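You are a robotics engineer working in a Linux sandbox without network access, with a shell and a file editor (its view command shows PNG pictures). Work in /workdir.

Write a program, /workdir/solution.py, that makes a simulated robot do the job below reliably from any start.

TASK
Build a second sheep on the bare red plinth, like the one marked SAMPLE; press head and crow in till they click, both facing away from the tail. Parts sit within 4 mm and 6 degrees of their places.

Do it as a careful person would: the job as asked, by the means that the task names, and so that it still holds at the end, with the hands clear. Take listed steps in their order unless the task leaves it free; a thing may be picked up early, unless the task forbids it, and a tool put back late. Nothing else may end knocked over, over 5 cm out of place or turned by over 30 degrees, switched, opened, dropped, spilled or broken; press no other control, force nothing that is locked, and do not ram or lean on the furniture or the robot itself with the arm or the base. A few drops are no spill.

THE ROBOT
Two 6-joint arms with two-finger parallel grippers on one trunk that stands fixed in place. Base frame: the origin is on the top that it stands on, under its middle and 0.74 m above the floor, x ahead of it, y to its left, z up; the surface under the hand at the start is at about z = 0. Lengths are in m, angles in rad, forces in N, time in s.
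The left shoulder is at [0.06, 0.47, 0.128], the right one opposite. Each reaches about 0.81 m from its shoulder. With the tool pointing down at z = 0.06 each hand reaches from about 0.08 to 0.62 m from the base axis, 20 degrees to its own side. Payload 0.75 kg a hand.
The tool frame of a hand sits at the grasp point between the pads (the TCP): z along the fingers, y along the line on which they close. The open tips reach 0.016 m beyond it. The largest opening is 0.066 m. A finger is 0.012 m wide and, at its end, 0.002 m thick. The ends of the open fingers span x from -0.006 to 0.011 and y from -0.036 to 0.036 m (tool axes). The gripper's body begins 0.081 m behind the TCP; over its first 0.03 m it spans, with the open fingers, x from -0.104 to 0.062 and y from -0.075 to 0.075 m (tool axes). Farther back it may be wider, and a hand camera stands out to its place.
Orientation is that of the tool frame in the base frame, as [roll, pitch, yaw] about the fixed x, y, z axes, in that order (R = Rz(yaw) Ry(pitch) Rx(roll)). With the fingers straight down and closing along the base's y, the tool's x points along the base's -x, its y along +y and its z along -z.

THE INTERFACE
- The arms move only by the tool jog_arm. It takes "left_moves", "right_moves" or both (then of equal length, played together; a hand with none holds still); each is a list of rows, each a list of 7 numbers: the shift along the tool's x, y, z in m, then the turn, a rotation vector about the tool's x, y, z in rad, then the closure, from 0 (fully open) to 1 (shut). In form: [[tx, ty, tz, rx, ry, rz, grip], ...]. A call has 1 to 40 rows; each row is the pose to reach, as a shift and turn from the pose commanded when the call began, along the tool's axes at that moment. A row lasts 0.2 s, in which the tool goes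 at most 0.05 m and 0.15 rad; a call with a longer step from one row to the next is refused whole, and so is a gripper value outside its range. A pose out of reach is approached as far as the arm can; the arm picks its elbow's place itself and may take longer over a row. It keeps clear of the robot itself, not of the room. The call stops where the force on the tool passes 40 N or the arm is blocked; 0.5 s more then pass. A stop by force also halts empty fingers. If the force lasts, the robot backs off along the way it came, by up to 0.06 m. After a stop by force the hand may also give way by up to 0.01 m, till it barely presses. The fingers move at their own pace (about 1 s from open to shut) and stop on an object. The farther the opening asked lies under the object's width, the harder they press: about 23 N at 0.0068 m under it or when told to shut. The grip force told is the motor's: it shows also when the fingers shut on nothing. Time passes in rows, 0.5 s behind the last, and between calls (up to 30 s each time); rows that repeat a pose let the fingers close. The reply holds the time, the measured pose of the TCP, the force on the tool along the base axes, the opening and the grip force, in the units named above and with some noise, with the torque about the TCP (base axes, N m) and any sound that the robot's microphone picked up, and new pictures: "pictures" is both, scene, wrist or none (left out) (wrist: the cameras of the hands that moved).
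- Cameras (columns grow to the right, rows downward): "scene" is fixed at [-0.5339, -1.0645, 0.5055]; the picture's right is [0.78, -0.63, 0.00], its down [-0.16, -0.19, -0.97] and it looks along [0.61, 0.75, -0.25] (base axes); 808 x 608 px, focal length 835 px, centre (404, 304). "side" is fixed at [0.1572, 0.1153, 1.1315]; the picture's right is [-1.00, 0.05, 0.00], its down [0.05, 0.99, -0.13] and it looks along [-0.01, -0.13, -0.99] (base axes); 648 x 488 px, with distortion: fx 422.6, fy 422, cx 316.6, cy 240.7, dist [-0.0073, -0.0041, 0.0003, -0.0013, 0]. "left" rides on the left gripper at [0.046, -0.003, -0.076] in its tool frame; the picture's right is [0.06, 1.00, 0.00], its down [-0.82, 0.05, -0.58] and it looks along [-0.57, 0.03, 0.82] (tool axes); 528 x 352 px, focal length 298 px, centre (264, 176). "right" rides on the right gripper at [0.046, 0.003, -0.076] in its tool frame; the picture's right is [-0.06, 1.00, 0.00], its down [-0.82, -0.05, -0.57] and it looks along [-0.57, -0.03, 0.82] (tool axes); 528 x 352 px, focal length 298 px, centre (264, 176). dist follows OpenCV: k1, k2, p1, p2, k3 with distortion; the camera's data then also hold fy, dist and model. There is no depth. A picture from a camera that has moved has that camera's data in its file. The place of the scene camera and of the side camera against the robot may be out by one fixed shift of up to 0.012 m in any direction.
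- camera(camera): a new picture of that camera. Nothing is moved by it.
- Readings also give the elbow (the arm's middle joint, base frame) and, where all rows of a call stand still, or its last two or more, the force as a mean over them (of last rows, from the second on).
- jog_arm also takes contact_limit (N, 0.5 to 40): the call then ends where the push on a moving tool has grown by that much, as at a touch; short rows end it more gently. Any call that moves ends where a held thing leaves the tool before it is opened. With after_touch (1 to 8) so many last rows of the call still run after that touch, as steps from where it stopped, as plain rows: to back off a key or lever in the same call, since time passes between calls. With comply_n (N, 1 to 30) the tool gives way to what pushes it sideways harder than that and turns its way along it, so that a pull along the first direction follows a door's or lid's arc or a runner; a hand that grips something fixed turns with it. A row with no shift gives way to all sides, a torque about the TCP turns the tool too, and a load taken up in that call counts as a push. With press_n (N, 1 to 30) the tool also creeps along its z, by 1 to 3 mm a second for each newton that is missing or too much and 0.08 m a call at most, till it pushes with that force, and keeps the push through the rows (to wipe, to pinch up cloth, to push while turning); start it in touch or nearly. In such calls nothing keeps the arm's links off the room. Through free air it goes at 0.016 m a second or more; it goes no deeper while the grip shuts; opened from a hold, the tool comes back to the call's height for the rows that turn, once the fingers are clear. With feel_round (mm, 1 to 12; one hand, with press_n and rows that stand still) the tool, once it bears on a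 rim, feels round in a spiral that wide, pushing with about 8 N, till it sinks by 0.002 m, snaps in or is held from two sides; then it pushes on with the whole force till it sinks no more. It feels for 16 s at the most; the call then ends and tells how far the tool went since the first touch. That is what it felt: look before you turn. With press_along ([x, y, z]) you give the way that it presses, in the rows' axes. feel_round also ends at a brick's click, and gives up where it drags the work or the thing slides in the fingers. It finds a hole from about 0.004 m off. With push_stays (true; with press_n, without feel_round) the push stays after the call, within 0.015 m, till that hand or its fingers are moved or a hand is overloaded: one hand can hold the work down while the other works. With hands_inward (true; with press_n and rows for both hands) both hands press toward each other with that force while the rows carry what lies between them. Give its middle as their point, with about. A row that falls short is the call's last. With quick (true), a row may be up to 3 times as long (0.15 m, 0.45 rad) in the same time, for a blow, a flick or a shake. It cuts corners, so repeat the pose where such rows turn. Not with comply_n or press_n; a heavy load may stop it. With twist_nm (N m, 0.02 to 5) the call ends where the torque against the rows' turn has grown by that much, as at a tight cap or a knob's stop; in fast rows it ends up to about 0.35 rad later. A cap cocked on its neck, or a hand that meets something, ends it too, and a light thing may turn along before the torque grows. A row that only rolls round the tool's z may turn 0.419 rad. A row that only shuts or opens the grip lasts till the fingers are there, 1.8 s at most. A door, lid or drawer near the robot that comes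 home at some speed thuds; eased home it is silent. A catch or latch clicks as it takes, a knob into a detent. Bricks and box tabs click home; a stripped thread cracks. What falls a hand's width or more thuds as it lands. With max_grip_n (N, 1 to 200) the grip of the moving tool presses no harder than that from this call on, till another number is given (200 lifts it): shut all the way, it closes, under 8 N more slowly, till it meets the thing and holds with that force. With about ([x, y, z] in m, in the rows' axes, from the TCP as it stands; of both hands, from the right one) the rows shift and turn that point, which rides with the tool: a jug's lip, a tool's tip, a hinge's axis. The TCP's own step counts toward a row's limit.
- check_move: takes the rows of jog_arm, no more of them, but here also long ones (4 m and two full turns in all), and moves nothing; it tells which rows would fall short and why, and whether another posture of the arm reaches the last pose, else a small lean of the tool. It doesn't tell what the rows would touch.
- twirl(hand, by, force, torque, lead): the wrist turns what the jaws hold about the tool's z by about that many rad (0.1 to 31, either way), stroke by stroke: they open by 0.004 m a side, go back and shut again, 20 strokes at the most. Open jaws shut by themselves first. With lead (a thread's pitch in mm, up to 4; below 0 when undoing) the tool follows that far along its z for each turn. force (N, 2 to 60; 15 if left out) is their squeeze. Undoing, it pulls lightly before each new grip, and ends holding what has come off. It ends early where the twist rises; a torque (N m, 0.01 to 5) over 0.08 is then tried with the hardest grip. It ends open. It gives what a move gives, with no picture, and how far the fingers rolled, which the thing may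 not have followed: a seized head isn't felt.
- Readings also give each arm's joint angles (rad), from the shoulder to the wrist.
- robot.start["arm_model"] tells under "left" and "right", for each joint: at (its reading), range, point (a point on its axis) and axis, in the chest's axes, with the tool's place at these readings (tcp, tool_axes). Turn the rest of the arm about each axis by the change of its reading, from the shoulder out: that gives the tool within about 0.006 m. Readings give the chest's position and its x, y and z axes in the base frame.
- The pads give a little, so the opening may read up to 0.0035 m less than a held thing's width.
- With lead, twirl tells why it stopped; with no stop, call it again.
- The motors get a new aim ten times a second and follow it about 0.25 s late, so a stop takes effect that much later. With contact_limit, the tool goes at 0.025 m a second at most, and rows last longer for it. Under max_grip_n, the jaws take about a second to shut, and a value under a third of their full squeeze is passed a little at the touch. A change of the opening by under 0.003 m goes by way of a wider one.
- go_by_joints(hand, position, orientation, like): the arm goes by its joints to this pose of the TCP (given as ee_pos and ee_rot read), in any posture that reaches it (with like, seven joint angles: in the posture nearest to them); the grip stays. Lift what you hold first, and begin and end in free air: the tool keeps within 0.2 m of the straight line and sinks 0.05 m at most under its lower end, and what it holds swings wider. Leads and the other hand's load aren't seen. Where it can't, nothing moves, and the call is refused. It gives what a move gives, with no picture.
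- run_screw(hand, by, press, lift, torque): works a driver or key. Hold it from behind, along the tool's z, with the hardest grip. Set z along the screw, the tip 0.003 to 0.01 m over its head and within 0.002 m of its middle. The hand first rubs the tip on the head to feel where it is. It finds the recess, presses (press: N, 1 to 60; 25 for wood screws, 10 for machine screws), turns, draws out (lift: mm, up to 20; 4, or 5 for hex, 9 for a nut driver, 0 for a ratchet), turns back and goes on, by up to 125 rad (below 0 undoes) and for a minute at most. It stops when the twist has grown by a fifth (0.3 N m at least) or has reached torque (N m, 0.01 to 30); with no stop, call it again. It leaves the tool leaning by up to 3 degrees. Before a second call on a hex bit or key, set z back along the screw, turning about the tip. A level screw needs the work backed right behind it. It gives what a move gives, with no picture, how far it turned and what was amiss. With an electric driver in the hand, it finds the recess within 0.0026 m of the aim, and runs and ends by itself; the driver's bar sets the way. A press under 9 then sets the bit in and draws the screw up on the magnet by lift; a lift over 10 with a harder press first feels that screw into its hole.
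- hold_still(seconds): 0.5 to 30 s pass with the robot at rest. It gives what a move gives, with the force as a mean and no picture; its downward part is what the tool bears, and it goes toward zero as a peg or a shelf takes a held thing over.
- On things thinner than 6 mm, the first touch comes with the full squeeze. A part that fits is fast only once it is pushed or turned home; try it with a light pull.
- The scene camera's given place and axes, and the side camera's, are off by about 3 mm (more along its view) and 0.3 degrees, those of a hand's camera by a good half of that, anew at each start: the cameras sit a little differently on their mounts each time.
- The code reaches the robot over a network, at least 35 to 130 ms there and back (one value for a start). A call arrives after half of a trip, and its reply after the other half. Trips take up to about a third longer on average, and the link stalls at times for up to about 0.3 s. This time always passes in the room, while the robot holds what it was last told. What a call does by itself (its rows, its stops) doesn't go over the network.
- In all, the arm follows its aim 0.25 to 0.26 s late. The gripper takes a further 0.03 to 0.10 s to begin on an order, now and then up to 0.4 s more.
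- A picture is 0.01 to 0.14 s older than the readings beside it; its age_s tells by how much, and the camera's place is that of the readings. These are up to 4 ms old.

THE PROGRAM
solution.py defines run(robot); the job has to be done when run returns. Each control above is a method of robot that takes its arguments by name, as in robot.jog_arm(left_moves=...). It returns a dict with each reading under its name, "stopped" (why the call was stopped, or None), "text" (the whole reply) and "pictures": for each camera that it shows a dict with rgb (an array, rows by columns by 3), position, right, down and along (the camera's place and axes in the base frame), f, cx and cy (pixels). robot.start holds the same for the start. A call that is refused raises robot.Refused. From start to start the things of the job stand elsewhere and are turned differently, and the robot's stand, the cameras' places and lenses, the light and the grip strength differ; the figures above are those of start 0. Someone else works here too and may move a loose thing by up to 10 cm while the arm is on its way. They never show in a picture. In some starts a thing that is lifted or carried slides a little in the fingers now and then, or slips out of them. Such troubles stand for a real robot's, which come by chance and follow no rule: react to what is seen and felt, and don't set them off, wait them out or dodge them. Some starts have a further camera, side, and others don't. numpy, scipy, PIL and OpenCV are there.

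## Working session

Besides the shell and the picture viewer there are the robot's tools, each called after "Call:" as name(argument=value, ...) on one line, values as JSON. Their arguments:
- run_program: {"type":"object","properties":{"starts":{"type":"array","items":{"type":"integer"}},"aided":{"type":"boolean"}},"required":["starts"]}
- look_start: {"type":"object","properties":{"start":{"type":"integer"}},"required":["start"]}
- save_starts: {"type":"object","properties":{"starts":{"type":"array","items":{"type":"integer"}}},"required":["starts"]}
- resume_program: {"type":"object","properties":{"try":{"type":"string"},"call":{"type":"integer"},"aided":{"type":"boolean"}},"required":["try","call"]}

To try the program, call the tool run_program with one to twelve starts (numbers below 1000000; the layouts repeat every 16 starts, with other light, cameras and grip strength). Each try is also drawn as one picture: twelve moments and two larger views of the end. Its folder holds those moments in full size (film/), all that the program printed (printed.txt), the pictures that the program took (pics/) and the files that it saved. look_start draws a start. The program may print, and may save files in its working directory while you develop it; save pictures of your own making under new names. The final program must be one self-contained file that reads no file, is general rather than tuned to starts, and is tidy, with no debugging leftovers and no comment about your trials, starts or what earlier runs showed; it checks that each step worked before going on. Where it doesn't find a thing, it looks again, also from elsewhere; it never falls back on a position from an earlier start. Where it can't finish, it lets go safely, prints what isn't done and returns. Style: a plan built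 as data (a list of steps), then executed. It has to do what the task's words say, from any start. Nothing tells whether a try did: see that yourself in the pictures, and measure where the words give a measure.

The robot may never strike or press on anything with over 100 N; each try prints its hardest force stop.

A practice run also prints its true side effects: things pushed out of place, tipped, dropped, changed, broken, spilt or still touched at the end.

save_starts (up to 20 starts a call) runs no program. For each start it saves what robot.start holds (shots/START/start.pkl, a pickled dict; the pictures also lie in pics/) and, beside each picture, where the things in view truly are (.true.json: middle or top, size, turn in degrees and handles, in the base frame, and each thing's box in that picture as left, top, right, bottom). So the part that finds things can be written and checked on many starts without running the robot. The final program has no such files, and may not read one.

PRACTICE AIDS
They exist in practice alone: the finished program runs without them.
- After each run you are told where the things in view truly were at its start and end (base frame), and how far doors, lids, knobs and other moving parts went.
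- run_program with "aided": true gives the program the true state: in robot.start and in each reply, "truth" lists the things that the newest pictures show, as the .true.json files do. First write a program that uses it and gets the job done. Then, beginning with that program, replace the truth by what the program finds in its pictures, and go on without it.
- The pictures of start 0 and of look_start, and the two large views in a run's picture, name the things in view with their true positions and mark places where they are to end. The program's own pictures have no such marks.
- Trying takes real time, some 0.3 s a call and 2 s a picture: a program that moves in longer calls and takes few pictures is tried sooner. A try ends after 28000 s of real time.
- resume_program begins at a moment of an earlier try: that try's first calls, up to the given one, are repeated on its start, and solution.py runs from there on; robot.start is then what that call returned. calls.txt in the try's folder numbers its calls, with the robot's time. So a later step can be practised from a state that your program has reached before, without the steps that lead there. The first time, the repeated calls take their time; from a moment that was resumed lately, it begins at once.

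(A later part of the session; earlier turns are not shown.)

```bash
cd /workdir && cat src/d_vision.py src/e_arm.py
```

```text
# ------------------------------------------------------------------ vision
# Colours are measured against the grey of the table: lightness, log(R/G), log(G/B).

COLOURS = {
    "black": ((-1, 0.55), (-0.25, 0.22), (-0.3, 0.24)),
    "hole": ((-1, 0.55), (-9, 9), (-9, 9)),
    "red": ((0.1, 9), (0.52, 9), (-0.3, 0.4)),
    "wood": ((0.25, 9), (0.08, 0.42), (0.15, 0.6)),
    "brown": ((0.08, 0.7), (0.16, 0.55), (0.07, 0.55)),
    "yellow": ((0.3, 9), (0.04, 0.45), (0.22, 9)),
    "wool": ((0.68, 9), (0.015, 0.14), (0.02, 0.2)),
    "pale": ((0.45, 9), (-0.2, 0.3), (-0.2, 0.27)),
}
DARK = ("black", "hole")
SOFTNESS = {"wool": (0.1, 0.014, 0.016)}
GAZE = unit(np.array([0, -0.12, 1]))


def likeness(colour, rgb):
    logs = np.log(np.maximum(rgb, 0) + 0.03)
    features = rgb.mean(-1), logs[..., 0] - logs[..., 1], logs[..., 1] - logs[..., 2]
    like = 1
    for value, (low, high), soft in zip(features, COLOURS[colour], SOFTNESS.get(colour, (0.06, 0.04, 0.04))):
        like = like * np.clip(0.5 + np.minimum(value - low, high - value) / (4 * soft), 0, 1)
    return like


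class View:
    """A picture, balanced on the table's grey, with the camera's pose T."""

    def __init__(self, picture, T, grey=None):
        self.T, self.f = T, picture["f"]
        self.centre = np.array([picture["cx"], picture["cy"]]) - 0.5
        raw = np.asarray(picture["rgb"], np.float32)[..., :3]
        self.size = np.array(raw.shape[1::-1])
        self.grey = self.table_grey(raw, grey)
        self.rgb = raw / self.grey
        self.smooth = cv2.GaussianBlur(self.rgb, (0, 0), 0.7)
        self.free = np.ones(raw.shape[:2], np.uint8)
        self.maps, self.doubt = {}, None

    @staticmethod
    def table_grey(raw, known):
        pixels = cv2.blur(raw, (3, 3))[::4, ::4].reshape(-1, 3) + 1
        light, tint = pixels.mean(1), np.diff(np.log(pixels))
        typical = np.zeros(2) if known is None else np.diff(np.log(known))
        bright = light > 0.45 * np.percentile(light, 90)
        for width in (0.25, 0.12, 0.06) if known is None else (0.06,):
            plain = bright & (np.abs(tint - typical).max(1) < width)
            if plain.sum() < 300:
                return np.full(3, 130, np.float32) if known is None else known
            typical = np.median(tint[plain], axis=0)
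        return np.median(pixels[plain], axis=0).astype(np.float32)

    def project(self, points):
        """Pixels of points given in the camera's frame."""
        return points[..., :2] / np.maximum(points[..., 2:], 0.002) * self.f + self.centre

    @property
    def line(self):
        return self.T[:3, :3] @ GAZE

    def read(self, image, pixels):
        """Nearest values of a one-channel image; 0 outside the picture."""
        inside = ((pixels > 0) & (pixels < self.size - 1)).all(-1)
        u = np.rint(pixels * inside[..., None]).astype(np.intp)
        return image[u[..., 1], u[..., 0]] * inside

    def paint(self, image, solid, T, value):
        """Fill in the outline of a solid whose pose in the camera's frame is T."""
        points = apply(T, solid.points)
        if points[:, 2].min() > 0.002:
            outline = cv2.convexHull(self.project(points).clip(-4000, 4000).astype(np.float32))
            cv2.fillConvexPoly(image, np.rint(outline * 8).astype(np.int32), value, shift=3)

    def like(self, colour):
        if colour not in self.maps:
            self.maps[colour] = likeness(colour, self.smooth).astype(np.float32)
        return self.maps[colour]


@dataclass
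class Edges:
    """Contour samples: model points, outward normals and places in the picture, colours."""
    points: np.ndarray
    normals: np.ndarray
    pixels: np.ndarray
    colours: np.ndarray


def contour(shape, T, view, others=()):
    """The visible colour borders of a shape whose pose in the camera's frame is T."""
    found = []
    for solid in shape.solids:
        seen = apply(T, solid.points)
        if solid.colour == "other" or seen[:, 2].min() < 0.01:
            continue
        uv = view.project(seen)
        ring = cv2.convexHull(uv.astype(np.float32), returnPoints=False)[:, 0]
        sides = uv[np.roll(ring, -1)] - uv[ring]
        ends = np.r_[0, norm(sides).cumsum()]
        n = int(np.clip(ends[-1] / 3.5, 6, 220))
        along = (np.arange(n) + 0.5) / n * ends[-1]
        k = np.searchsorted(ends, along) - 1
        t = ((along - ends[k]) / (ends[k + 1] - ends[k]))[:, None]
        points = solid.points[ring[k]] * (1 - t) + solid.points[np.roll(ring, -1)[k]] * t
        found.append((points, unit(sides[k, ::-1] * [1, -1]), np.full(n, solid.colour, "U8")))
    if not found:
        return Edges(np.zeros((0, 3)), np.zeros((0, 2)), np.zeros((0, 2)), np.zeros(0, "U8"))
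    points, normals, colours = (np.concatenate(c) for c in zip(*found))
    seen = apply(T, points)
    pixels = view.project(seen)
    keep = np.ones(len(points), bool)
    for step in (-2, 3):
        keep &= view.read(view.free, pixels + step * normals) > 0
    beyond = np.c_[(pixels + 2 * normals - view.centre) / view.f, np.ones(len(points))] * 3
    for owner, place in [(shape, T), *others]:
        back = inv(place)
        for solid in owner.solids:
            if solid.colour != "hole":
                keep[keep] = ~solid.hides(back[:3, 3], apply(back, seen[keep]))
            same = keep & ((colours == solid.colour) | np.isin(colours, DARK) & (solid.colour in DARK))
            keep[same] = ~solid.hides(back[:3, 3], apply(back, beyond[same]))
    return Edges(points[keep], normals[keep], pixels[keep], colours[keep])


def find_edges(view, edges, reach):
    """For each sample the offset of the matching edge along its normal, and its strength."""
    steps = np.arange(-reach - 4, reach + 2.6, 0.5)
    grid = (edges.pixels[:, None] + steps[:, None] * edges.normals[:, None]).astype(np.float32)
    line = cv2.remap(view.smooth, grid, None, cv2.INTER_LINEAR, borderMode=cv2.BORDER_REPLICATE)
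    deeper, inside, outside = line[:, :-11], line[:, 3:-8], line[:, 11:]
    after, before = line[:, 8:-3], line[:, 6:-5]
    sharp, fits = norm(after - before) / 3 ** 0.5, np.zeros(inside.shape[:2])
    for colour in set(edges.colours):
        k = edges.colours == colour
        fits[k] = likeness(colour, inside[k])
        if colour in DARK:
            sharp[k] = (after[k].max(-1) - before[k].max(-1)).clip(0)
            fits[k] = np.maximum(fits[k], likeness(colour, deeper[k]))
        elif colour == "wool":
            fits[k] = np.maximum(fits[k], 0.5 * likeness("pale", deeper[k]))
        else:
            fits[k] *= 1 - 0.8 * likeness(colour, outside[k])
    steps = steps[7:-4]
    strength = (fits * sharp / (0.3 + np.minimum(inside.mean(-1), outside.mean(-1))))[:, 1:-1]
    strength *= (sharp[:, 1:-1] >= sharp[:, :-2]) & (sharp[:, 1:-1] > sharp[:, 2:])
    strength *= view.read(view.free, grid[:, 8:-5])
    best = (np.sqrt(strength) * np.exp(-0.5 * (steps[1:-1] / reach) ** 2)).argmax(1)
    rows = np.arange(len(best))
    a, b, c = (sharp[rows, best + i] for i in range(3))
    offset = steps[best + 1] + 0.25 * ((c - a) / np.maximum(2 * b - a - c, 1e-6)).clip(-1, 1)
    return offset, np.clip(strength[rows, best] / 0.06 - 0.3, 0, 1)


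def edge_equations(shape, T, view, reach, others=()):
    """Normal equations for a nudge of T; also the samples' colours and how well each fits."""
    edges = contour(shape, T, view, others)
    if len(edges.points) < 4:
        return np.zeros((6, 6)), np.zeros(6), edges.colours, np.zeros(len(edges.colours))
    offset, weight = find_edges(view, edges, reach)
    seen = apply(T, edges.points)
    push = np.c_[edges.normals, -(edges.normals * seen[:, :2]).sum(1) / seen[:, 2]] * view.f / seen[:, 2:]
    push = push @ T[:3, :3]
    J = np.c_[np.cross(edges.points, push), push]
    matches = weight * (np.abs(offset) < 1.3)
    weight = weight / (1 + (offset / (0.25 * reach)) ** 2) / (0.6 + 0.25 * reach) ** 2
    # The whole outline may look a little fat or thin, which says nothing of its distance.
    swelling = 0.2 + 0.25 * MM * view.f / seen[:, 2].mean()
    common = J.T @ weight / (weight.sum() + swelling ** -2)
    H = J.T @ (J * weight[:, None]) - np.outer(common, J.T @ weight)
    return H, J.T @ (weight * offset) - common * (weight @ offset), edges.colours, matches


def spread(degrees, millimetres):
    """A 6 x 6 covariance of a nudge."""
    return np.diag(np.r_[np.ones(3) * degrees * DEG, np.ones(3) * millimetres * MM] ** 2)


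def carry(T):
    """Takes a nudge of A to the equal nudge of A @ T."""
    R, p = T[:3, :3].T, T[:3, 3]
    return np.block([[R, np.zeros((3, 3))], [-R @ np.cross(np.eye(3), p), R]])


def level_spread(T, degrees, millimetres):
    """The covariance of a nudge of T, given along the base's axes."""
    A = carry(pose(T[:3, :3]))
    return A @ spread(np.array(degrees), np.array(millimetres)) @ A.T


@dataclass
class Sighting:
    """A thing's pose in the frame of one view's camera, and what the edges there say of it."""
    view: View
    T: np.ndarray
    H: np.ndarray
    g: np.ndarray
    colours: np.ndarray
    matches: np.ndarray


@dataclass
class Fit:
    T: np.ndarray
    covariance: np.ndarray
    sightings: list

    def matched(self, colour=None):
        return sum(s.matches[(s.colours == colour) | (colour is None)].sum() for s in self.sightings)

    def share(self, colour=None):
        samples = sum(((s.colours == colour) | (colour is None)).sum() for s in self.sightings)
        return self.matched(colour) / (samples + 6)

    @property
    def support(self):
        return self.share()

    @property
    def merit(self):
        return self.support * self.matched() ** 0.5


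def fit_pose(shape, T, views, doubt, reaches=(10, 6, 4, 3, 2, 2), others=(), first=None):
    """Refine the pose T of a shape on its edges in some views; doubt is T's covariance."""
    start, T = T, T if first is None else first
    own, prior = [np.zeros(6) for _ in views], np.linalg.inv(doubt)
    for reach in reaches:
        H, g = prior.copy(), prior @ between(T, start)
        sightings, gains = [], []
        for view, extra in zip(views, own):
            back = inv(view.T)
            seen = nudge(back @ T, extra)
            s = Sighting(view, seen, *edge_equations(shape, seen, view, reach, [(o, back @ P) for o, P in others]))
            A = carry(back @ T)
            K = np.linalg.inv(s.H + np.linalg.inv(A @ view.doubt @ A.T))
            pull = s.g + s.H @ extra
            H, g = H + s.H - s.H @ K @ s.H, g + pull - s.H @ K @ pull
            sightings.append(s)
            gains.append((K, pull))
        step = np.linalg.solve(H, g)
        own = [K @ (pull - s.H @ step) for s, (K, pull) in zip(sightings, gains)]
        T = nudge(T, step)
    for s, extra in zip(sightings, own):
        seen = nudge(inv(s.view.T) @ T, extra)
        s.T, s.g = seen, s.g - s.H @ between(s.T, seen)
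    return Fit(T, np.linalg.inv(H), sightings)


def colour_scores(skin, Rs, ps, views, maps):
    """For many poses: the picture area whose colour they explain, less the area they get wrong."""
    points, normals, kinds = skin
    total = np.zeros(len(Rs))
    for view, layers in zip(views, maps):
        R = (view.T[:3, :3].T @ Rs).transpose(0, 2, 1).astype(np.float32)
        seen = points @ R + ((ps - view.T[:3, 3]) @ view.T[:3, :3]).astype(np.float32)[:, None]
        depth = seen[..., 2].clip(0.03)
        area = (-np.einsum("nmk,nmk->nm", normals @ R, seen)).clip(0) / depth ** 3
        u, v = ((seen[..., k] / depth * view.f + view.centre[k] + 0.5).clip(0, view.size[k] - 1).astype(np.intp)
                for k in (0, 1))
        total += (area * layers[kinds, v, u]).sum(1)
    return total


def propose(shape, colour, views, masks, orientations, allowed, floor_at, rng):
    """Distinct poses at which the shape's colours lie on those in the views.

    With floor_at the shape may lie in any way and on other things; without, it stands on the bench.
    """
    points, normals, colours = shape.skin(shape.radius / 8)
    keep = np.isin(colours, list(COLOURS))
    names, kinds = np.unique(colours[keep], return_inverse=True)
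    skin = points[keep].astype(np.float32), normals[keep].astype(np.float32), kinds
    maps = [np.array([(2 * view.like(name) - 1) * mask for name in names]) for view, mask in zip(views, masks)]
    view = views[-1]
    rows, columns = np.nonzero((view.like(colour) > 0.6) * masks[-1])
    if len(rows) < 60:
        return []
    picks = rng.integers(len(rows), size=len(orientations))
    rays = np.c_[(np.c_[columns, rows][picks] - view.centre) / view.f, np.ones(len(picks))] @ view.T[:3, :3].T
    anchors = np.einsum("nij,nj->ni", orientations, rng.choice(points[colours == colour], len(picks)))

    def places(heights):
        reach = (heights + anchors[:, 2] - view.T[2, 3]) / rays[:, 2].clip(max=-0.05)
        return view.T[:3, 3] + reach[:, None] * rays - anchors

    lifts = np.zeros(len(picks))
    if floor_at:
        lifts = -(orientations[:, 2] @ shape.points[::3].T).min(1)
        lifts[::2] += floor_at(places(lifts + 0.03))[::2]
    ps = places(lifts)
    Rs, ps = orientations[allowed(ps)], ps[allowed(ps)]
    turning, shifting, count = ((1, 1, 1), (1, 1, 0.7), 6) if floor_at else ((0, 0, 1), (1, 1, 0), 3)
    for kept, size in ((4 * count, 1), (3 * count, 0.7), (2 * count, 0.45), (2 * count, 0.3), (count, 0)):
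        if not len(Rs):
            return []
        scores = np.concatenate([colour_scores(skin, Rs[k:k + 1000], ps[k:k + 1000], views, maps)
                                 for k in range(0, len(Rs), 1000)])
        middles, best = ps + Rs @ shape.middle, []
        while len(best) < kept and scores.max() > 0:
            k = scores.argmax()
            best.append(k)
            alike = (norm(middles - middles[k]) < 0.4 * shape.radius) & ((Rs * Rs[k]).sum((1, 2)) > 2.7)
            scores[alike] = 0
        if size == 0 or not best:
            return [pose(Rs[k], ps[k]) for k in best]
        jitter = rng.normal(size=(len(best) * 50, 6)) * size
        jitter[::50] = 0
        Rs = turn(jitter[:, :3] * turning * 0.2) @ Rs[best].repeat(50, 0)
        ps = middles[best].repeat(50, 0) + jitter[:, 3:] * shifting * 0.1 * shape.radius - Rs @ shape.middle


# -------------------------------------------------------------------- arms

UPPER_ARM, FOREARM, HAND, CRANK = 0.3059, 0.3, 0.1997, 0.1959
JOINT_LOW = np.array([-2.9, -0.9, 0.3, -2.85, 0.3, -2.95])
JOINT_HIGH = np.array([2.9, 1.17, 2.75, 2.85, 2.13, 2.95])
DOWN = np.diag([-1.0, 1.0, -1.0])
WIDE = 66


def skeleton(hand, q):
    """Elbow, wrist and tool pose at the joint angles q."""
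    elbow = SHOULDERS[hand] + (rz(q[0]) @ ry(q[1] + CRANK))[:, 2] * UPPER_ARM
    R = rz(q[0]) @ ry(q[1] + q[2])
    wrist = elbow + R[:, 2] * FOREARM
    R = R @ rz(q[3]) @ ry(q[4]) @ rz(q[5])
    return elbow, wrist, pose(R, wrist + R[:, 2] * HAND)


def joints_for(hand, T):
    """Joint angles for a tool pose; the elbow's is out of range where the pose is out of reach."""
    w = T[:3, 3] - HAND * T[:3, 2] - SHOULDERS[hand]
    bend = np.arccos(np.clip((w @ w - UPPER_ARM ** 2 - FOREARM ** 2) / (2 * UPPER_ARM * FOREARM), -1, 1))
    lean = np.arctan2(np.hypot(*w[:2]), w[2]) - np.arctan2(FOREARM * np.sin(bend), UPPER_ARM + FOREARM * np.cos(bend))
    waist = np.arctan2(w[1], w[0])
    M = (rz(waist) @ ry(lean + bend)).T @ T[:3, :3]
    return np.array([waist, lean - CRANK, bend + CRANK, np.arctan2(M[1, 2], M[0, 2]),
                     np.arccos(np.clip(M[2, 2], -1, 1)), np.arctan2(M[2, 1], -M[2, 0])])


def joint_room(q):
    return np.minimum(q - JOINT_LOW, JOINT_HIGH - q).min()


def shoulder_load(q):
    """The torque of the arm's weight on the shoulder, in N m."""
    fore = q[1] + q[2]
    lean = np.cos(fore) * np.cos(q[3]) * np.sin(q[4]) + np.sin(fore) * np.cos(q[4])
    return 5.76 * np.sin(q[1] + CRANK) + 3.62 * np.sin(fore) + 0.69 * lean


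def trailing(q, way):
    """How far each joint rests from its command after turning one way or the other."""
    return DEG * np.where(way > 0, [-0.18, 0, -0.05, -0.25, -0.33, -0.2],
                          [0.18, 0.4 + 0.27 * shoulder_load(q), 1.1, 0.22, 0.17, 0.28])


class Arm:
    """One arm. Poses are true ones: the readings put right by the calibration in errors."""

    def __init__(self, robot, hand):
        self.robot, self.hand = robot, hand
        self.errors, self.clicks = np.zeros(7), 0
        self.read(robot.start)
        self.command, self.aim, self.way, self.trim = self.q, self.q, np.zeros(6), np.zeros((2, 6))
        self.synced, self.grip, self.reluctance = False, 0.0, 0.0 if hand == "left" else 0.3
        picture = robot.start["pictures"][hand]
        camera = pose(np.column_stack([picture[k] for k in ("right", "down", "along")]), picture["position"])
        self.mount = inv(self.reading) @ pose(turn(rotvec(camera[:3, :3])), camera[:3, 3])
        self.nominal_mount, self.mount_support = self.mount, 0.3
        self.grey, self.load, self.held_by = None, None, None

    def read(self, reply):
        self.reply = reply
        R = Rotation.from_euler("xyz", reply[self.hand + "_ee_rot"]).as_matrix()
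        self.reading = pose(R, reply[self.hand + "_ee_pos"])
        self.q = joints_for(self.hand, self.reading)
        self.gap = reply[self.hand + "_finger_gap"] / MM
        self.force = np.array(reply[self.hand + "_contact_force"])
        self.clicks += bool(re.search(r"heard:.*(snap|click)", reply["text"]))

    def tool_at(self, q, errors=None):
        return skeleton(self.hand, q + self.offsets(q, errors))[2]

    def offsets(self, q, errors=None):
        errors = self.errors if errors is None else errors
        return errors[:6] + np.array([0, errors[6] * (shoulder_load(q) - 6), 0, 0, 0, 0])

    @property
    def tool(self):
        return self.tool_at(self.q)

    def joints(self, T):
        q = joints_for(self.hand, T)
        return q - self.offsets(q)

    def sync(self):
        """Make the commanded pose a known one; the arm must be in free air."""
        self.aim, self.way = self.q, np.zeros(6)
        self.command = self.q - (trailing(self.q, np.ones(6)) + trailing(self.q, -np.ones(6))) / 2
        T = skeleton(self.hand, self.command)[2]
        self.call("go_by_joints", hand=self.hand, position=T[:3, 3].tolist(),
                  orientation=Rotation.from_matrix(T[:3, :3]).as_euler("xyz").tolist(),
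                  like=list(self.reply[self.hand + "_joint angles"]))
        self.synced = True

    def call(self, control, **arguments):
        try:
            self.read(getattr(self.robot, control)(**arguments))
        except self.robot.Refused as refusal:
            raise Setback(f"the {self.hand} arm refused a move: {refusal}") from refusal
        if self.reply["stopped"]:
            self.command, self.aim, self.way, self.synced = self.q, self.q, np.zeros(6), False
            raise Setback(f"the {self.hand} arm was stopped: {self.reply['stopped']}")

    def send(self, commands, **options):
        """Play joint commands as rows."""
        for first in range(0, len(commands), 40):
            batch, origin = commands[first:first + 40], skeleton(self.hand, self.command)[2]
            steps = [between(origin, skeleton(self.hand, q)[2]) for q in batch]
            rows = [[*v[3:].tolist(), *v[:3].tolist(), self.grip] for v in steps]
            self.call("jog_arm", **{self.hand + "_moves": rows}, pictures="none", **options)
            self.command = batch[-1]

    def follow(self, route, pace=0.04):
        """Take the joints through the route, commanding each ahead by as much as it trails."""
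        commands, aim, way = [self.command], self.aim, self.way
        for goal in route:
            step = goal - aim
            turning = (np.sign(step) != way) & ((np.abs(step) > 0.08 * DEG) | (way == 0))
            way = np.where(turning, np.where(step > 0, 1, -1), way)
            ahead = np.where(way > 0, *self.trim)
            if turning[:3].any() and pace < 0.03:
                commands += self.in_rows(commands[-1], aim - trailing(aim, way) - ahead, 0.04)
            aim = np.where(step * way > 0, goal, aim)
            commands += self.in_rows(commands[-1], aim - trailing(aim, way) - ahead, pace)
        self.send(commands[1:])
        self.aim, self.way = aim, way

    def in_rows(self, a, b, pace):
        for n in itertools.count(1):
            marks = np.linspace(a, b, n + 1)
            poses = [skeleton(self.hand, q)[2] for q in marks]
            steps = np.array([between(A, B) for A, B in zip(poses, poses[1:])])
            if norm(steps[:, 3:]).max() < pace and norm(steps[:, :3]).max() < 0.14 and np.abs(b - a).max() < 0.25 * n:
                return list(marks[1:])

    def line(self, A, B, spacing=0.01):
        """Joint angles along the straight way from pose A to pose B."""
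        v = between(A, B)
        n = int(max(norm(v[3:]) / spacing, norm(v[:3]) / 0.08)) + 1
        return [self.joints(nudge(A, v * k / n)) for k in range(1, n + 1)]

    @property
    def target(self):
        return self.tool_at(self.aim)

    def slide(self, T, pace=0.012):
        self.follow(self.line(self.target, T), pace)

    def arrive(self, T, back, point=PAD, within=0.5 * MM, tries=6):
        """Reach T from the direction back, so that a point on the tool is on that line.

        Joints stick on small steps, so every one of them gets a run-up.
        """
        goal = self.joints(T)
        lead = self.joints(shift(*back * 0.008) @ T) - goal
        lead = np.where(lead < 0, -1, 1) * np.maximum(np.abs(lead), 0.6 * DEG)
        for attempt in range(tries):
            self.follow([goal + lead * share for share in (1, 0.65, 0.35, 0.15, 0.05, 0)], 0.025)
            miss = apply(self.tool, point) - apply(T, point)
            slack = 1 + 0.2 * attempt
            if norm(np.cross(miss, back)) < within * slack and abs(miss @ back) < 3 * within * slack:
                break
            error = (self.q - goal).clip(-0.6 * DEG, 0.6 * DEG)
            self.trim += np.array([lead < 0, lead > 0]) * error / (1.3 + 0.5 * attempt)
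        return miss

    @property
    def holds(self):
        return self.gap > self.held_by.width * 0.6 - 1.5

    def open(self, gap=WIDE):
        self.set_grip(1 - gap / WIDE)

    def set_grip(self, grip, **options):
        self.grip = float(np.clip(grip, 0, 1))
        self.send([self.command], **options)

    def snap(self):
        view = View(self.robot.camera(camera=self.hand)["pictures"][self.hand], self.tool @ self.mount, self.grey)
        view.arm, view.q, view.gap = self, self.q, round(self.gap, 1)
        return view

    def mask(self, view, solids, border):
        view.free[:] = 1
        for solid in solids:
            view.paint(view.free, solid, inv(self.mount), 0)
        view.free = cv2.erode(view.free, np.ones((border, border), np.uint8))

    def mask_fingers(self, view):
        self.mask(view, fingers(view.gap).solids + knuckles(view.gap).solids, 5)

    def fit_mount(self, view):
        """Find where the camera sits from the outline of the fingers."""
        self.mask(view, knuckles(view.gap).solids, 31)
        still, view.T, view.doubt = view.T, np.eye(4), spread(0.001, 0.01)
        fits = [fit_pose(fingers(view.gap), inv(self.nominal_mount), [view], spread(0.17, 1.7),
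                         (8, 6, 4, 3, 2, 2), first=inv(shift(x * MM, y * MM) @ self.nominal_mount))
                for x in (0, -2.5, 2.5) for y in (0, -2.5, 2.5)]
        best = max(fits, key=lambda fit: fit.support)
        if best.support > self.mount_support:
            self.mount, self.mount_support = inv(best.T), best.support
        view.T = still
```

```bash
cd /workdir && cat src/f_world.py src/g_space.py
```

```text
# ------------------------------------------------------------- calibration

CAMERA_DOUBT = spread(0.15, np.array([0.6, 0.6, 1.2]))


class Calibration:
    """A Kalman filter for the joints' reading errors and the places of upright landmarks."""

    def __init__(self, arms, landmarks):
        self.slots = {arm: np.arange(7) + 7 * k for k, arm in enumerate(arms)}
        self.slots.update({thing: np.arange(3) + 7 * len(arms) + 3 * k for k, thing in enumerate(landmarks)})
        sigmas = [0.5, 0.8, 0.8, 2.5, 2.5, 2.5, 0.05] * len(arms)
        self.P = np.diag(np.r_[np.array(sigmas) * DEG, np.ones(3 * len(landmarks))] ** 2)
        self.x, self.placed = np.zeros(len(self.P)), set()

    def camera(self, view, x):
        return view.arm.tool_at(view.q, x[self.slots[view.arm]]) @ view.arm.mount

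    def slopes(self, function, x, slots):
        J, base = np.zeros((6, len(x))), function(x)
        for k in slots:
            J[:, k] = between(base, function(x + 1e-5 * np.eye(len(x))[k])) / 1e-5
        return J

    def refresh(self, view):
        """Give a view the best present pose of its camera, and that pose's covariance."""
        J = self.slopes(lambda x: self.camera(view, x), self.x, self.slots[view.arm])
        view.T, view.doubt = self.camera(view, self.x), CAMERA_DOUBT + J @ self.P @ J.T

    def learn(self, thing, sighting):
        view, mine = sighting.view, self.slots[thing]
        A = carry(sighting.T)
        K = np.linalg.inv(sighting.H + np.linalg.inv(A @ CAMERA_DOUBT @ A.T))
        H, g = sighting.H - sighting.H @ K @ sighting.H, sighting.g - sighting.H @ K @ sighting.g
        best = np.linalg.solve(H + 1e-2 * np.eye(6), g)

        def expected(x):
            return inv(self.camera(view, x)) @ pose(rz(x[mine[2]]), (*x[mine[:2]], 0))

        for moved in [False] * (thing in self.placed) + [True]:
            start, P = self.x.copy(), self.P.copy()
            if moved:
                T = view.T @ sighting.T
                start[mine], P[mine], P[:, mine] = (*T[:2, 3], heading(T)), 0, 0
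                P[mine, mine] = 1
            x, prior = start, np.linalg.inv(P)
            for _ in range(3):
                J = self.slopes(expected, x, [*mine, *self.slots[view.arm]])
                miss = best - between(sighting.T, expected(x))
                x = x + np.linalg.solve(prior + J.T @ H @ J, prior @ (start - x) + J.T @ H @ miss)
            miss = best - between(sighting.T, expected(x))
            if miss @ H @ miss + (x - start) @ prior @ (x - start) < 20:
                self.x, self.P = x, np.linalg.inv(prior + J.T @ H @ J)
                self.placed.add(thing)
                view.arm.errors = x[self.slots[view.arm]]
                self.refresh(view)
                return


# ------------------------------------------------------------------- world

@dataclass(eq=False)
class Thing:
    """T is in the base frame, or in that of the thing or arm that it is on.

    A thing with rests can lie in any way, most likely in one of those; the others stand upright.
    A part belongs at a seat on its host, and is home once it is known to be fast there.
    """
    name: str
    shape: Shape
    colour: str
    mark: str
    rests: tuple = ()
    symmetry: int = 1
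    T: np.ndarray = None
    on: object = None
    host: object = None
    seat: np.ndarray = None
    home: bool = False
    sighting: Sighting = None
    lost: bool = False

    @property
    def pose(self):
        if self.on is None:
            return self.T
        return (self.on.tool if isinstance(self.on, Arm) else self.on.pose) @ self.T

    def put(self, T, on=None):
        self.on, self.sighting, self.lost, self.home = on, None, False, False
        self.T = T if on is None else inv(on.tool if isinstance(on, Arm) else on.pose) @ T

    def fixed_to(self, other):
        return self is other or self.home and self.on.fixed_to(other)

    @property
    def misfit(self):
        """Its pose in the frame of its seat."""
        return inv(self.host.pose @ self.seat) @ self.pose

    @property
    def middle(self):
        return apply(self.pose, self.shape.middle)

    @property
    def bottom(self):
        return apply(self.pose, self.shape.points)[:, 2].min()


def lying(up):
    """An orientation in which the given axis of a thing points up."""
    up = unit(np.array(up, float))
    return turn(unit(np.cross(up, UP)) * angle(up, UP))


RESTS = {"head": tuple(lying((-0.382, side * 0.839, 0.388)) for side in (-1, 1)),
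         "crow": tuple(lying((0.125, side * 0.991, 0.035)) for side in (-1, 1)),
         "leg": (rx(np.pi / 2),),
         "body": tuple(rx(k * np.pi / 2) for k in range(4))}


class World:
    """What is known of the things on the bench."""

    def __init__(self, arms):
        self.rack = Thing("rack", RACK, "wood", "black", symmetry=4)
        self.block = Thing("block", BLOCK, "wood", "hole", symmetry=2)
        self.sample = Thing("sample", SAMPLE, "red", "black")
        self.plinth = Thing("plinth", PLINTH, "red", "hole", symmetry=2)
        self.lantern = Thing("lantern", LANTERN, "black", "black")
        self.body = Thing("body", BODY, "wool", "hole", host=self.plinth, seat=BODY_SEAT)
        self.head, self.crow = (Thing(name, shape, "black", "black", RESTS[name], host=self.body, seat=socket(name))
                                for name, shape in (("head", HEAD), ("crow", CROW)))
        self.legs = [Thing("leg", LEG, "black", "black", T=shift(x * MM, y * MM, RACK_FLOOR * MM), on=self.rack,
                           home=True, host=self.plinth, seat=leg_seat(k)) for k, (x, y) in enumerate(RACK_HOLES)]
        self.trunk = Thing("trunk", TRUNK, "other", "other", T=shift())
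        self.fittings = Thing("fittings", FITTINGS, "other", "other")
        self.loose = [self.rack, self.sample, self.plinth, self.block, self.body, self.lantern, self.head, self.crow]
        self.parts = [*self.legs, self.body, self.head, self.crow]
        self.arms = arms
        self.calibration = Calibration(arms, [self.rack, self.sample, self.plinth, self.block])
        self.corner, self.rng = np.array([0.65, 0.55]), np.random.default_rng(0)

    @property
    def things(self):
        def known(thing):
            return thing.T is not None and (not isinstance(thing.on, Thing) or known(thing.on))
        return [thing for thing in [*self.loose, *self.legs, self.trunk, self.fittings] if known(thing)]

    def whole(self, thing):
        """The shape of a thing with all that is fixed to it."""
        fixed = [solid.moved(inv(thing.pose) @ part.pose if thing.T is not None else part.T)
                 for part in self.parts if part is not thing and part.fixed_to(thing) for solid in part.shape.solids]
        return Shape(thing.shape.solids + fixed) if fixed else thing.shape

    def others(self, thing, view):
        """The things that may hide a thing in a view."""
        return [(other.shape, other.pose) for other in self.things if not other.fixed_to(thing) and not other.lost
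                and not (isinstance(other.on, Arm) and other.on is not view.arm)]

    def on_bench(self, places):
        return ((places[:, :2] > (0.03, -0.45)) & (places[:, :2] < self.corner + 0.03)).all(1)

    def floor_at(self, places):
        """The height of the flat top under each place."""
        floor = np.zeros(len(places))
        for thing in (self.block, self.rack, self.plinth):
            if thing.T is not None:
                over = (np.abs(apply(inv(thing.pose), places)[:, :2]) < thing.shape.high[:2]).all(1)
                floor[over] = thing.shape.high[2]
        return floor

    def convincing(self, thing, fit):
        return fit.support > 0.45 and fit.matched() > (25 if thing.rests else 50) and fit.share(thing.mark) > 0.35

    def accept(self, thing, fit):
        """Take a fit as the thing's place. What a new calibration shifts is shifted with it."""
        for sighting in fit.sightings:
            if thing in self.calibration.slots and sighting.matches.sum() > 40:
                self.calibration.learn(thing, sighting)
        last = fit.sightings[-1]
        while thing.home:
            thing, last = thing.on, replace(last, T=last.T @ inv(thing.T))
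        thing.put(last.view.T @ last.T, thing.on)
        if thing.on is None:
            thing.sighting = last
        for other in self.loose + self.legs:
            if other.sighting:
                self.calibration.refresh(other.sighting.view)
                other.T = other.sighting.view.T @ other.sighting.T
        if self.rack.T is not None:
            self.fittings.T = shift(*self.rack.T[:2, 3])
            self.corner = self.rack.T[:2, 3] + WALLS

    def in_sight(self, thing, view):
        """How many contour samples of a thing a view should show."""
        back = inv(view.T)
        others = [(shape, back @ P) for shape, P in self.others(thing, view)]
        return len(contour(self.whole(thing), back @ thing.pose, view, others).points)

    def prior(self, thing, T, degrees, millimetres):
        """A pose and its covariance, given how a thing can turn and slide on what bears it."""
        if isinstance(thing.on, Arm):
            A = carry(shift(*-PAD) @ thing.T)
            pinched = A @ spread(np.array([0.25, 1, 0.25]) * degrees, np.array([0.8, 0.4, 0.8])) @ A.T
            slide, spin = np.r_[0, 0, 0, T[2, :3] * millimetres * MM], np.r_[UP * degrees * DEG, 0, 0, 0]
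            return T, pinched + np.outer(slide, slide) + np.outer(spin, spin)
        if thing.home or thing.on is None and not thing.rests:
            height = (inv(self.plinth.pose) @ T)[2, 3] if thing.home else 0
            return upright(T, height), level_spread(T, (0.02, 0.02, degrees), (millimetres, millimetres, 0.1))
        return T, level_spread(T, (degrees / 2, degrees / 2, degrees), (millimetres, millimetres, millimetres / 2))

    def refit(self, thing, views, degrees=4, millimetres=8, T=None, starts=1):
        """Fit a thing near where it is thought to be; a poor fit is begun again from poses round about."""
        for view in views:
            self.calibration.refresh(view)
            if isinstance(thing.on, Arm):
                view.doubt = spread(0.05, 0.2)
        T, doubt = self.prior(thing, thing.pose if T is None else T, degrees, millimetres)
        shape, others, best = self.whole(thing), self.others(thing, views[-1]), None
        for start in range(starts):
            first = nudge(T, np.linalg.cholesky(doubt) @ self.rng.normal(size=6) * 1.3) if start else T
            fit = fit_pose(shape, T, views, doubt, (12, 8, 6, 4, 3, 2, 2), others, first)
            if best is None or fit.support > best.support + 0.02:
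                best = fit
            if best.support > 0.78:
                break
        return best

    def search(self, thing, views, near=None, radius=0.05):
        """The best fit of a thing anywhere in the views, or near a place; None if none convinces."""
        masks = []
        for view in views:
            self.calibration.refresh(view)
            taken = np.zeros_like(view.free)
            for shape, T in self.others(thing, view):
                for solid in shape.solids:
                    if solid.colour in (thing.colour, "other"):
                        view.paint(taken, solid, inv(view.T) @ T, 1)
            masks.append(view.free * (1 - cv2.dilate(taken, np.ones((5, 5), np.uint8))))
            masks[-1][[0, -1]], masks[-1][:, [0, -1]] = 0, 0
        count = 6000 if thing.rests else 1500
        known = 0.0 if thing.T is None else heading(thing.T)
        orientations = turn((known + self.rng.uniform(-np.pi, np.pi, (count, 1)) / thing.symmetry) * UP)
        if thing.rests:
            tumbles = Rotation.random(count // 2, random_state=self.rng).as_matrix()
            orientations = orientations @ np.concatenate([self.rng.choice(thing.rests, count // 2), tumbles])

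        def allowed(places):
            return self.on_bench(places) & (True if near is None else norm(places[:, :2] - near[:2]) < radius)

        guesses = [thing.pose] if thing.T is not None else []
        guesses += propose(self.whole(thing), thing.colour, views, masks, orientations, allowed,
                           self.floor_at if thing.rests else None, self.rng)
        fits = [self.refit(thing, views, 24 if thing.rests else 10, 10, T) for T in guesses]
        return max((fit for fit in fits if self.convincing(thing, fit)), key=lambda fit: fit.merit, default=None)

    def notice(self, view):
        """Bring the upright things in a view up to date, and with them the calibration."""
        for thing in self.loose:
            self.calibration.refresh(view)
            if thing.T is None or thing.lost or thing.rests or thing.on or self.in_sight(thing, view) < 60:
                continue
            fit = self.refit(thing, [view])
            if fit.support < 0.65:
                fit = self.search(thing, [view], thing.T[:3, 3], 0.13)
            if fit and fit.support > 0.55:
                self.accept(thing, fit)


# ------------------------------------------------------------- free space

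MARGIN = 0.02


@functools.cache
def hand_balls(gap):
    """Balls that cover the hand, in the tool's frame: their centres and radii."""
    centres, radii = [], []
    for shape, spacing, radius in ((fingers(1), 0.0025, 0), (knuckles(1), 0.006, 0.002), (PALM, 0.012, 0.005)):
        points = np.vstack([shape.skin(spacing)[0], shape.points])
        if shape is not PALM:
            points[:, 1] += np.sign(points[:, 1]) * (gap - 1) / 2 * MM
        centres.append(points)
        radii.append(np.full(len(points), float(radius)))
    return np.vstack(centres), np.concatenate(radii)


def link_balls(hand, q):
    """Balls that cover the arm from the crank of the upper arm to the hand."""
    elbow, wrist, T = skeleton(hand, q)
    crank = SHOULDERS[hand] + (rz(q[0]) @ ry(q[1]))[:, 2] * 0.3
    centres = np.vstack([crank, np.linspace(elbow, wrist, 9), wrist + 0.04 * T[:3, 2]])
    return centres, np.r_[0.035, 0.045, 0.03, 0.03, 0.03, 0.03, 0.04, 0.042, 0.045, 0.045, 0.045]


def arm_shape(arm):
    centres, radii = link_balls(arm.hand, arm.q)
    tool = apply(arm.tool, np.vstack([PALM.points, fingers(WIDE).points]))
    forearm = (centres[:, None] + radii[:, None, None] * sphere_points(30)).reshape(-1, 3)
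    return Shape([Solid("other", points / MM) for points in (tool, forearm)])


class Space:
    """The room round one arm, with the spared things left out."""

    def __init__(self, world, arm, spared=(), floor=0.0):
        self.arm, self.corner, self.floor = arm, world.corner, floor
        self.things = [t for t in world.things if t not in spared and t.on is not arm]
        found = [(thing.shape, thing.pose) for thing in self.things]
        found += [(arm_shape(other), shift()) for other in world.arms if other is not arm]
        self.obstacles = [(shape, inv(T)) for shape, T in found]
        self.middles = np.array([apply(T, shape.middle) for shape, T in found])
        self.radii = np.array([shape.radius for shape, _ in found])

    def balls_clearance(self, centres, radii, horizon):
        low, high = (centres - radii[:, None]).min(0), (centres + radii[:, None]).max(0)
        least = min(horizon, *(self.corner - high[:2]), low[2] - self.floor)
        for k in np.nonzero(norm(self.middles - self.middles.clip(low, high)) < self.radii + horizon)[0]:
            shape, back = self.obstacles[k]
            least = min(least, shape.clearance(apply(back, centres), radii, horizon))
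        return least

    def thing_clearance(self, shape, T, horizon=MARGIN):
        points = shape.skin(shape.radius / 14)[0]
        return self.balls_clearance(apply(T, points), np.zeros(len(points)), horizon)

    def clearance(self, q, gap=None, horizon=MARGIN, laden=True):
        """How far arm, hand and load are from everything, at the joint readings q."""
        q = q + self.arm.offsets(q)
        T, load = skeleton(self.arm.hand, q)[2], self.arm.load
        centres, radii = hand_balls(round(self.arm.gap if gap is None else gap))
        return min(self.balls_clearance(apply(T, centres), radii, horizon),
                   self.balls_clearance(*link_balls(self.arm.hand, q), horizon),
                   self.thing_clearance(load.shape, T @ load.T, horizon) if load and laden else horizon)

    def reaches(self, T, gap, horizon=MARGIN, laden=False):
        """The hand's clearance at a tool pose; negative also where that is out of reach."""
        q = self.arm.joints(T)
        return self.clearance(q, gap, horizon, laden) if joint_room(q) > 0.03 else -1

    def raised(self, q, height, back=0.0):
        """Joint angles with the tool drawn back and lifted to a height, as far as the joints allow."""
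        T = self.arm.tool_at(q) @ shift(z=-back)
        T[2, 3] = max(T[2, 3], height)
        return self.arm.joints(T).clip(JOINT_LOW + 0.02, JOINT_HIGH - 0.02)

    def detours(self, a, b):
        yield []
        heights = [self.arm.tool_at(q)[2, 3] for q in (a, b)]
        for rise in (0, 0.04, 0.09, 0.15, 0.22):
            top = max(heights) + rise
            middle = [self.raised((a + b) / 2, top)]
            yield middle
            for backs in ((0, 0), (0.06, 0), (0, 0.06), (0.06, 0.06)):
                first, last = ([self.raised(q, z + (top - z) * t, back) for t in (0.01 if back else 0.5, 1)]
                               for q, z, back in zip((a, b), heights, backs))
                yield first + last[::-1]
                yield first + middle + last[::-1]
        rng = np.random.default_rng(0)
        for attempt in range(200):
            size = (0.1 + attempt / 200) * np.array([0.5, 0.4, 0.4, 0.6, 0.6, 0.6])
            first, last = ([self.raised(q, z + rng.uniform(0, 0.05), rng.uniform(0, 0.08)),
                            self.raised(q + size * rng.normal(size=6), z + rng.uniform(0.05, 0.25))]
                           for q, z in zip((a, b), heights))
            yield first + last[::-1]

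    def route(self, a, b):
        """Joint angles that lead from a to b with a margin, which tapers toward close ends."""
        if joint_room(b) < 0 or self.clearance(b) < 0:
            raise Setback(f"no room for the {self.arm.hand} arm")
        ends = [(self.arm.tool_at(q)[:3, 3], self.clearance(q) - 2 * MM) for q in (a, b)]

        def clear(q):
            place = self.arm.tool_at(q)[:3, 3]
            return self.clearance(q) >= min(0.9 * MARGIN, *(room + 0.2 * norm(place - p) for p, room in ends))

        for vias in self.detours(a, b):
            legs = zip([a, *vias], [*vias, b])
            marks = np.vstack([np.linspace(p, q, 2 + int(np.abs(q - p) @ [40, 40, 30, 15, 15, 8])) for p, q in legs])
            if all(clear(q) for q in marks[np.argsort(np.arange(len(marks)) * 0.382 % 1)]):
                return [q for q in vias for _ in range(2)] + [b]
        raise Setback(f"no free way for the {self.arm.hand} arm")

    def hidden(self, eye, points, spared):
        """The share of the points that the things, but for the spared ones, hide from an eye."""
        covered = np.zeros(len(points), bool)
        for thing, (shape, back) in itertools.zip_longest(self.things, self.obstacles):
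            seen = apply(back, eye), apply(back, points)
            for solid in () if thing in spared else shape.solids:
                covered |= solid.hides(*seen)
        return covered.mean()

    def viewpoint(self, points, distance, spared=(), apart_from=(), lowest=0.0):
        """The cost and joint angles of a clear view of the points, from a direction unlike the given ones."""
        arm, target, options = self.arm, points.mean(0), []
        ray = arm.mount[:3, :3] @ GAZE
        for azimuth, tilt, far in itertools.product(np.arange(24) * 15, range(-40, 31, 10), (1, 1.25)):
            R = rz(azimuth * DEG) @ ry(-tilt * DEG) @ DOWN
            T = pose(R, target - R @ (arm.mount[:3, 3] + far * distance * ray))
            q, line = arm.joints(T), R @ ray
            if joint_room(q) > 0.06 and T[2, 3] > lowest:
                likeness_of_views = sum(max(0, 0.7 - angle(line, other)) for other in apart_from)
                cost = 0.15 * np.abs(q - arm.q) @ [2, 2, 2, 1, 1, 0.7] + angle(line, -UP) ** 2 + far
                options.append((cost + 4 * likeness_of_views, q, apply(T, arm.mount[:3, 3])))
        best, best_cost = None, np.inf
        for cost, q, eye in sorted(options, key=lambda option: option[0]):
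            if cost < best_cost and self.clearance(q) >= MARGIN:
                cost += 4 * self.hidden(eye, points, spared)
                if cost < best_cost:
                    best, best_cost = q, cost
        return best_cost, best
```

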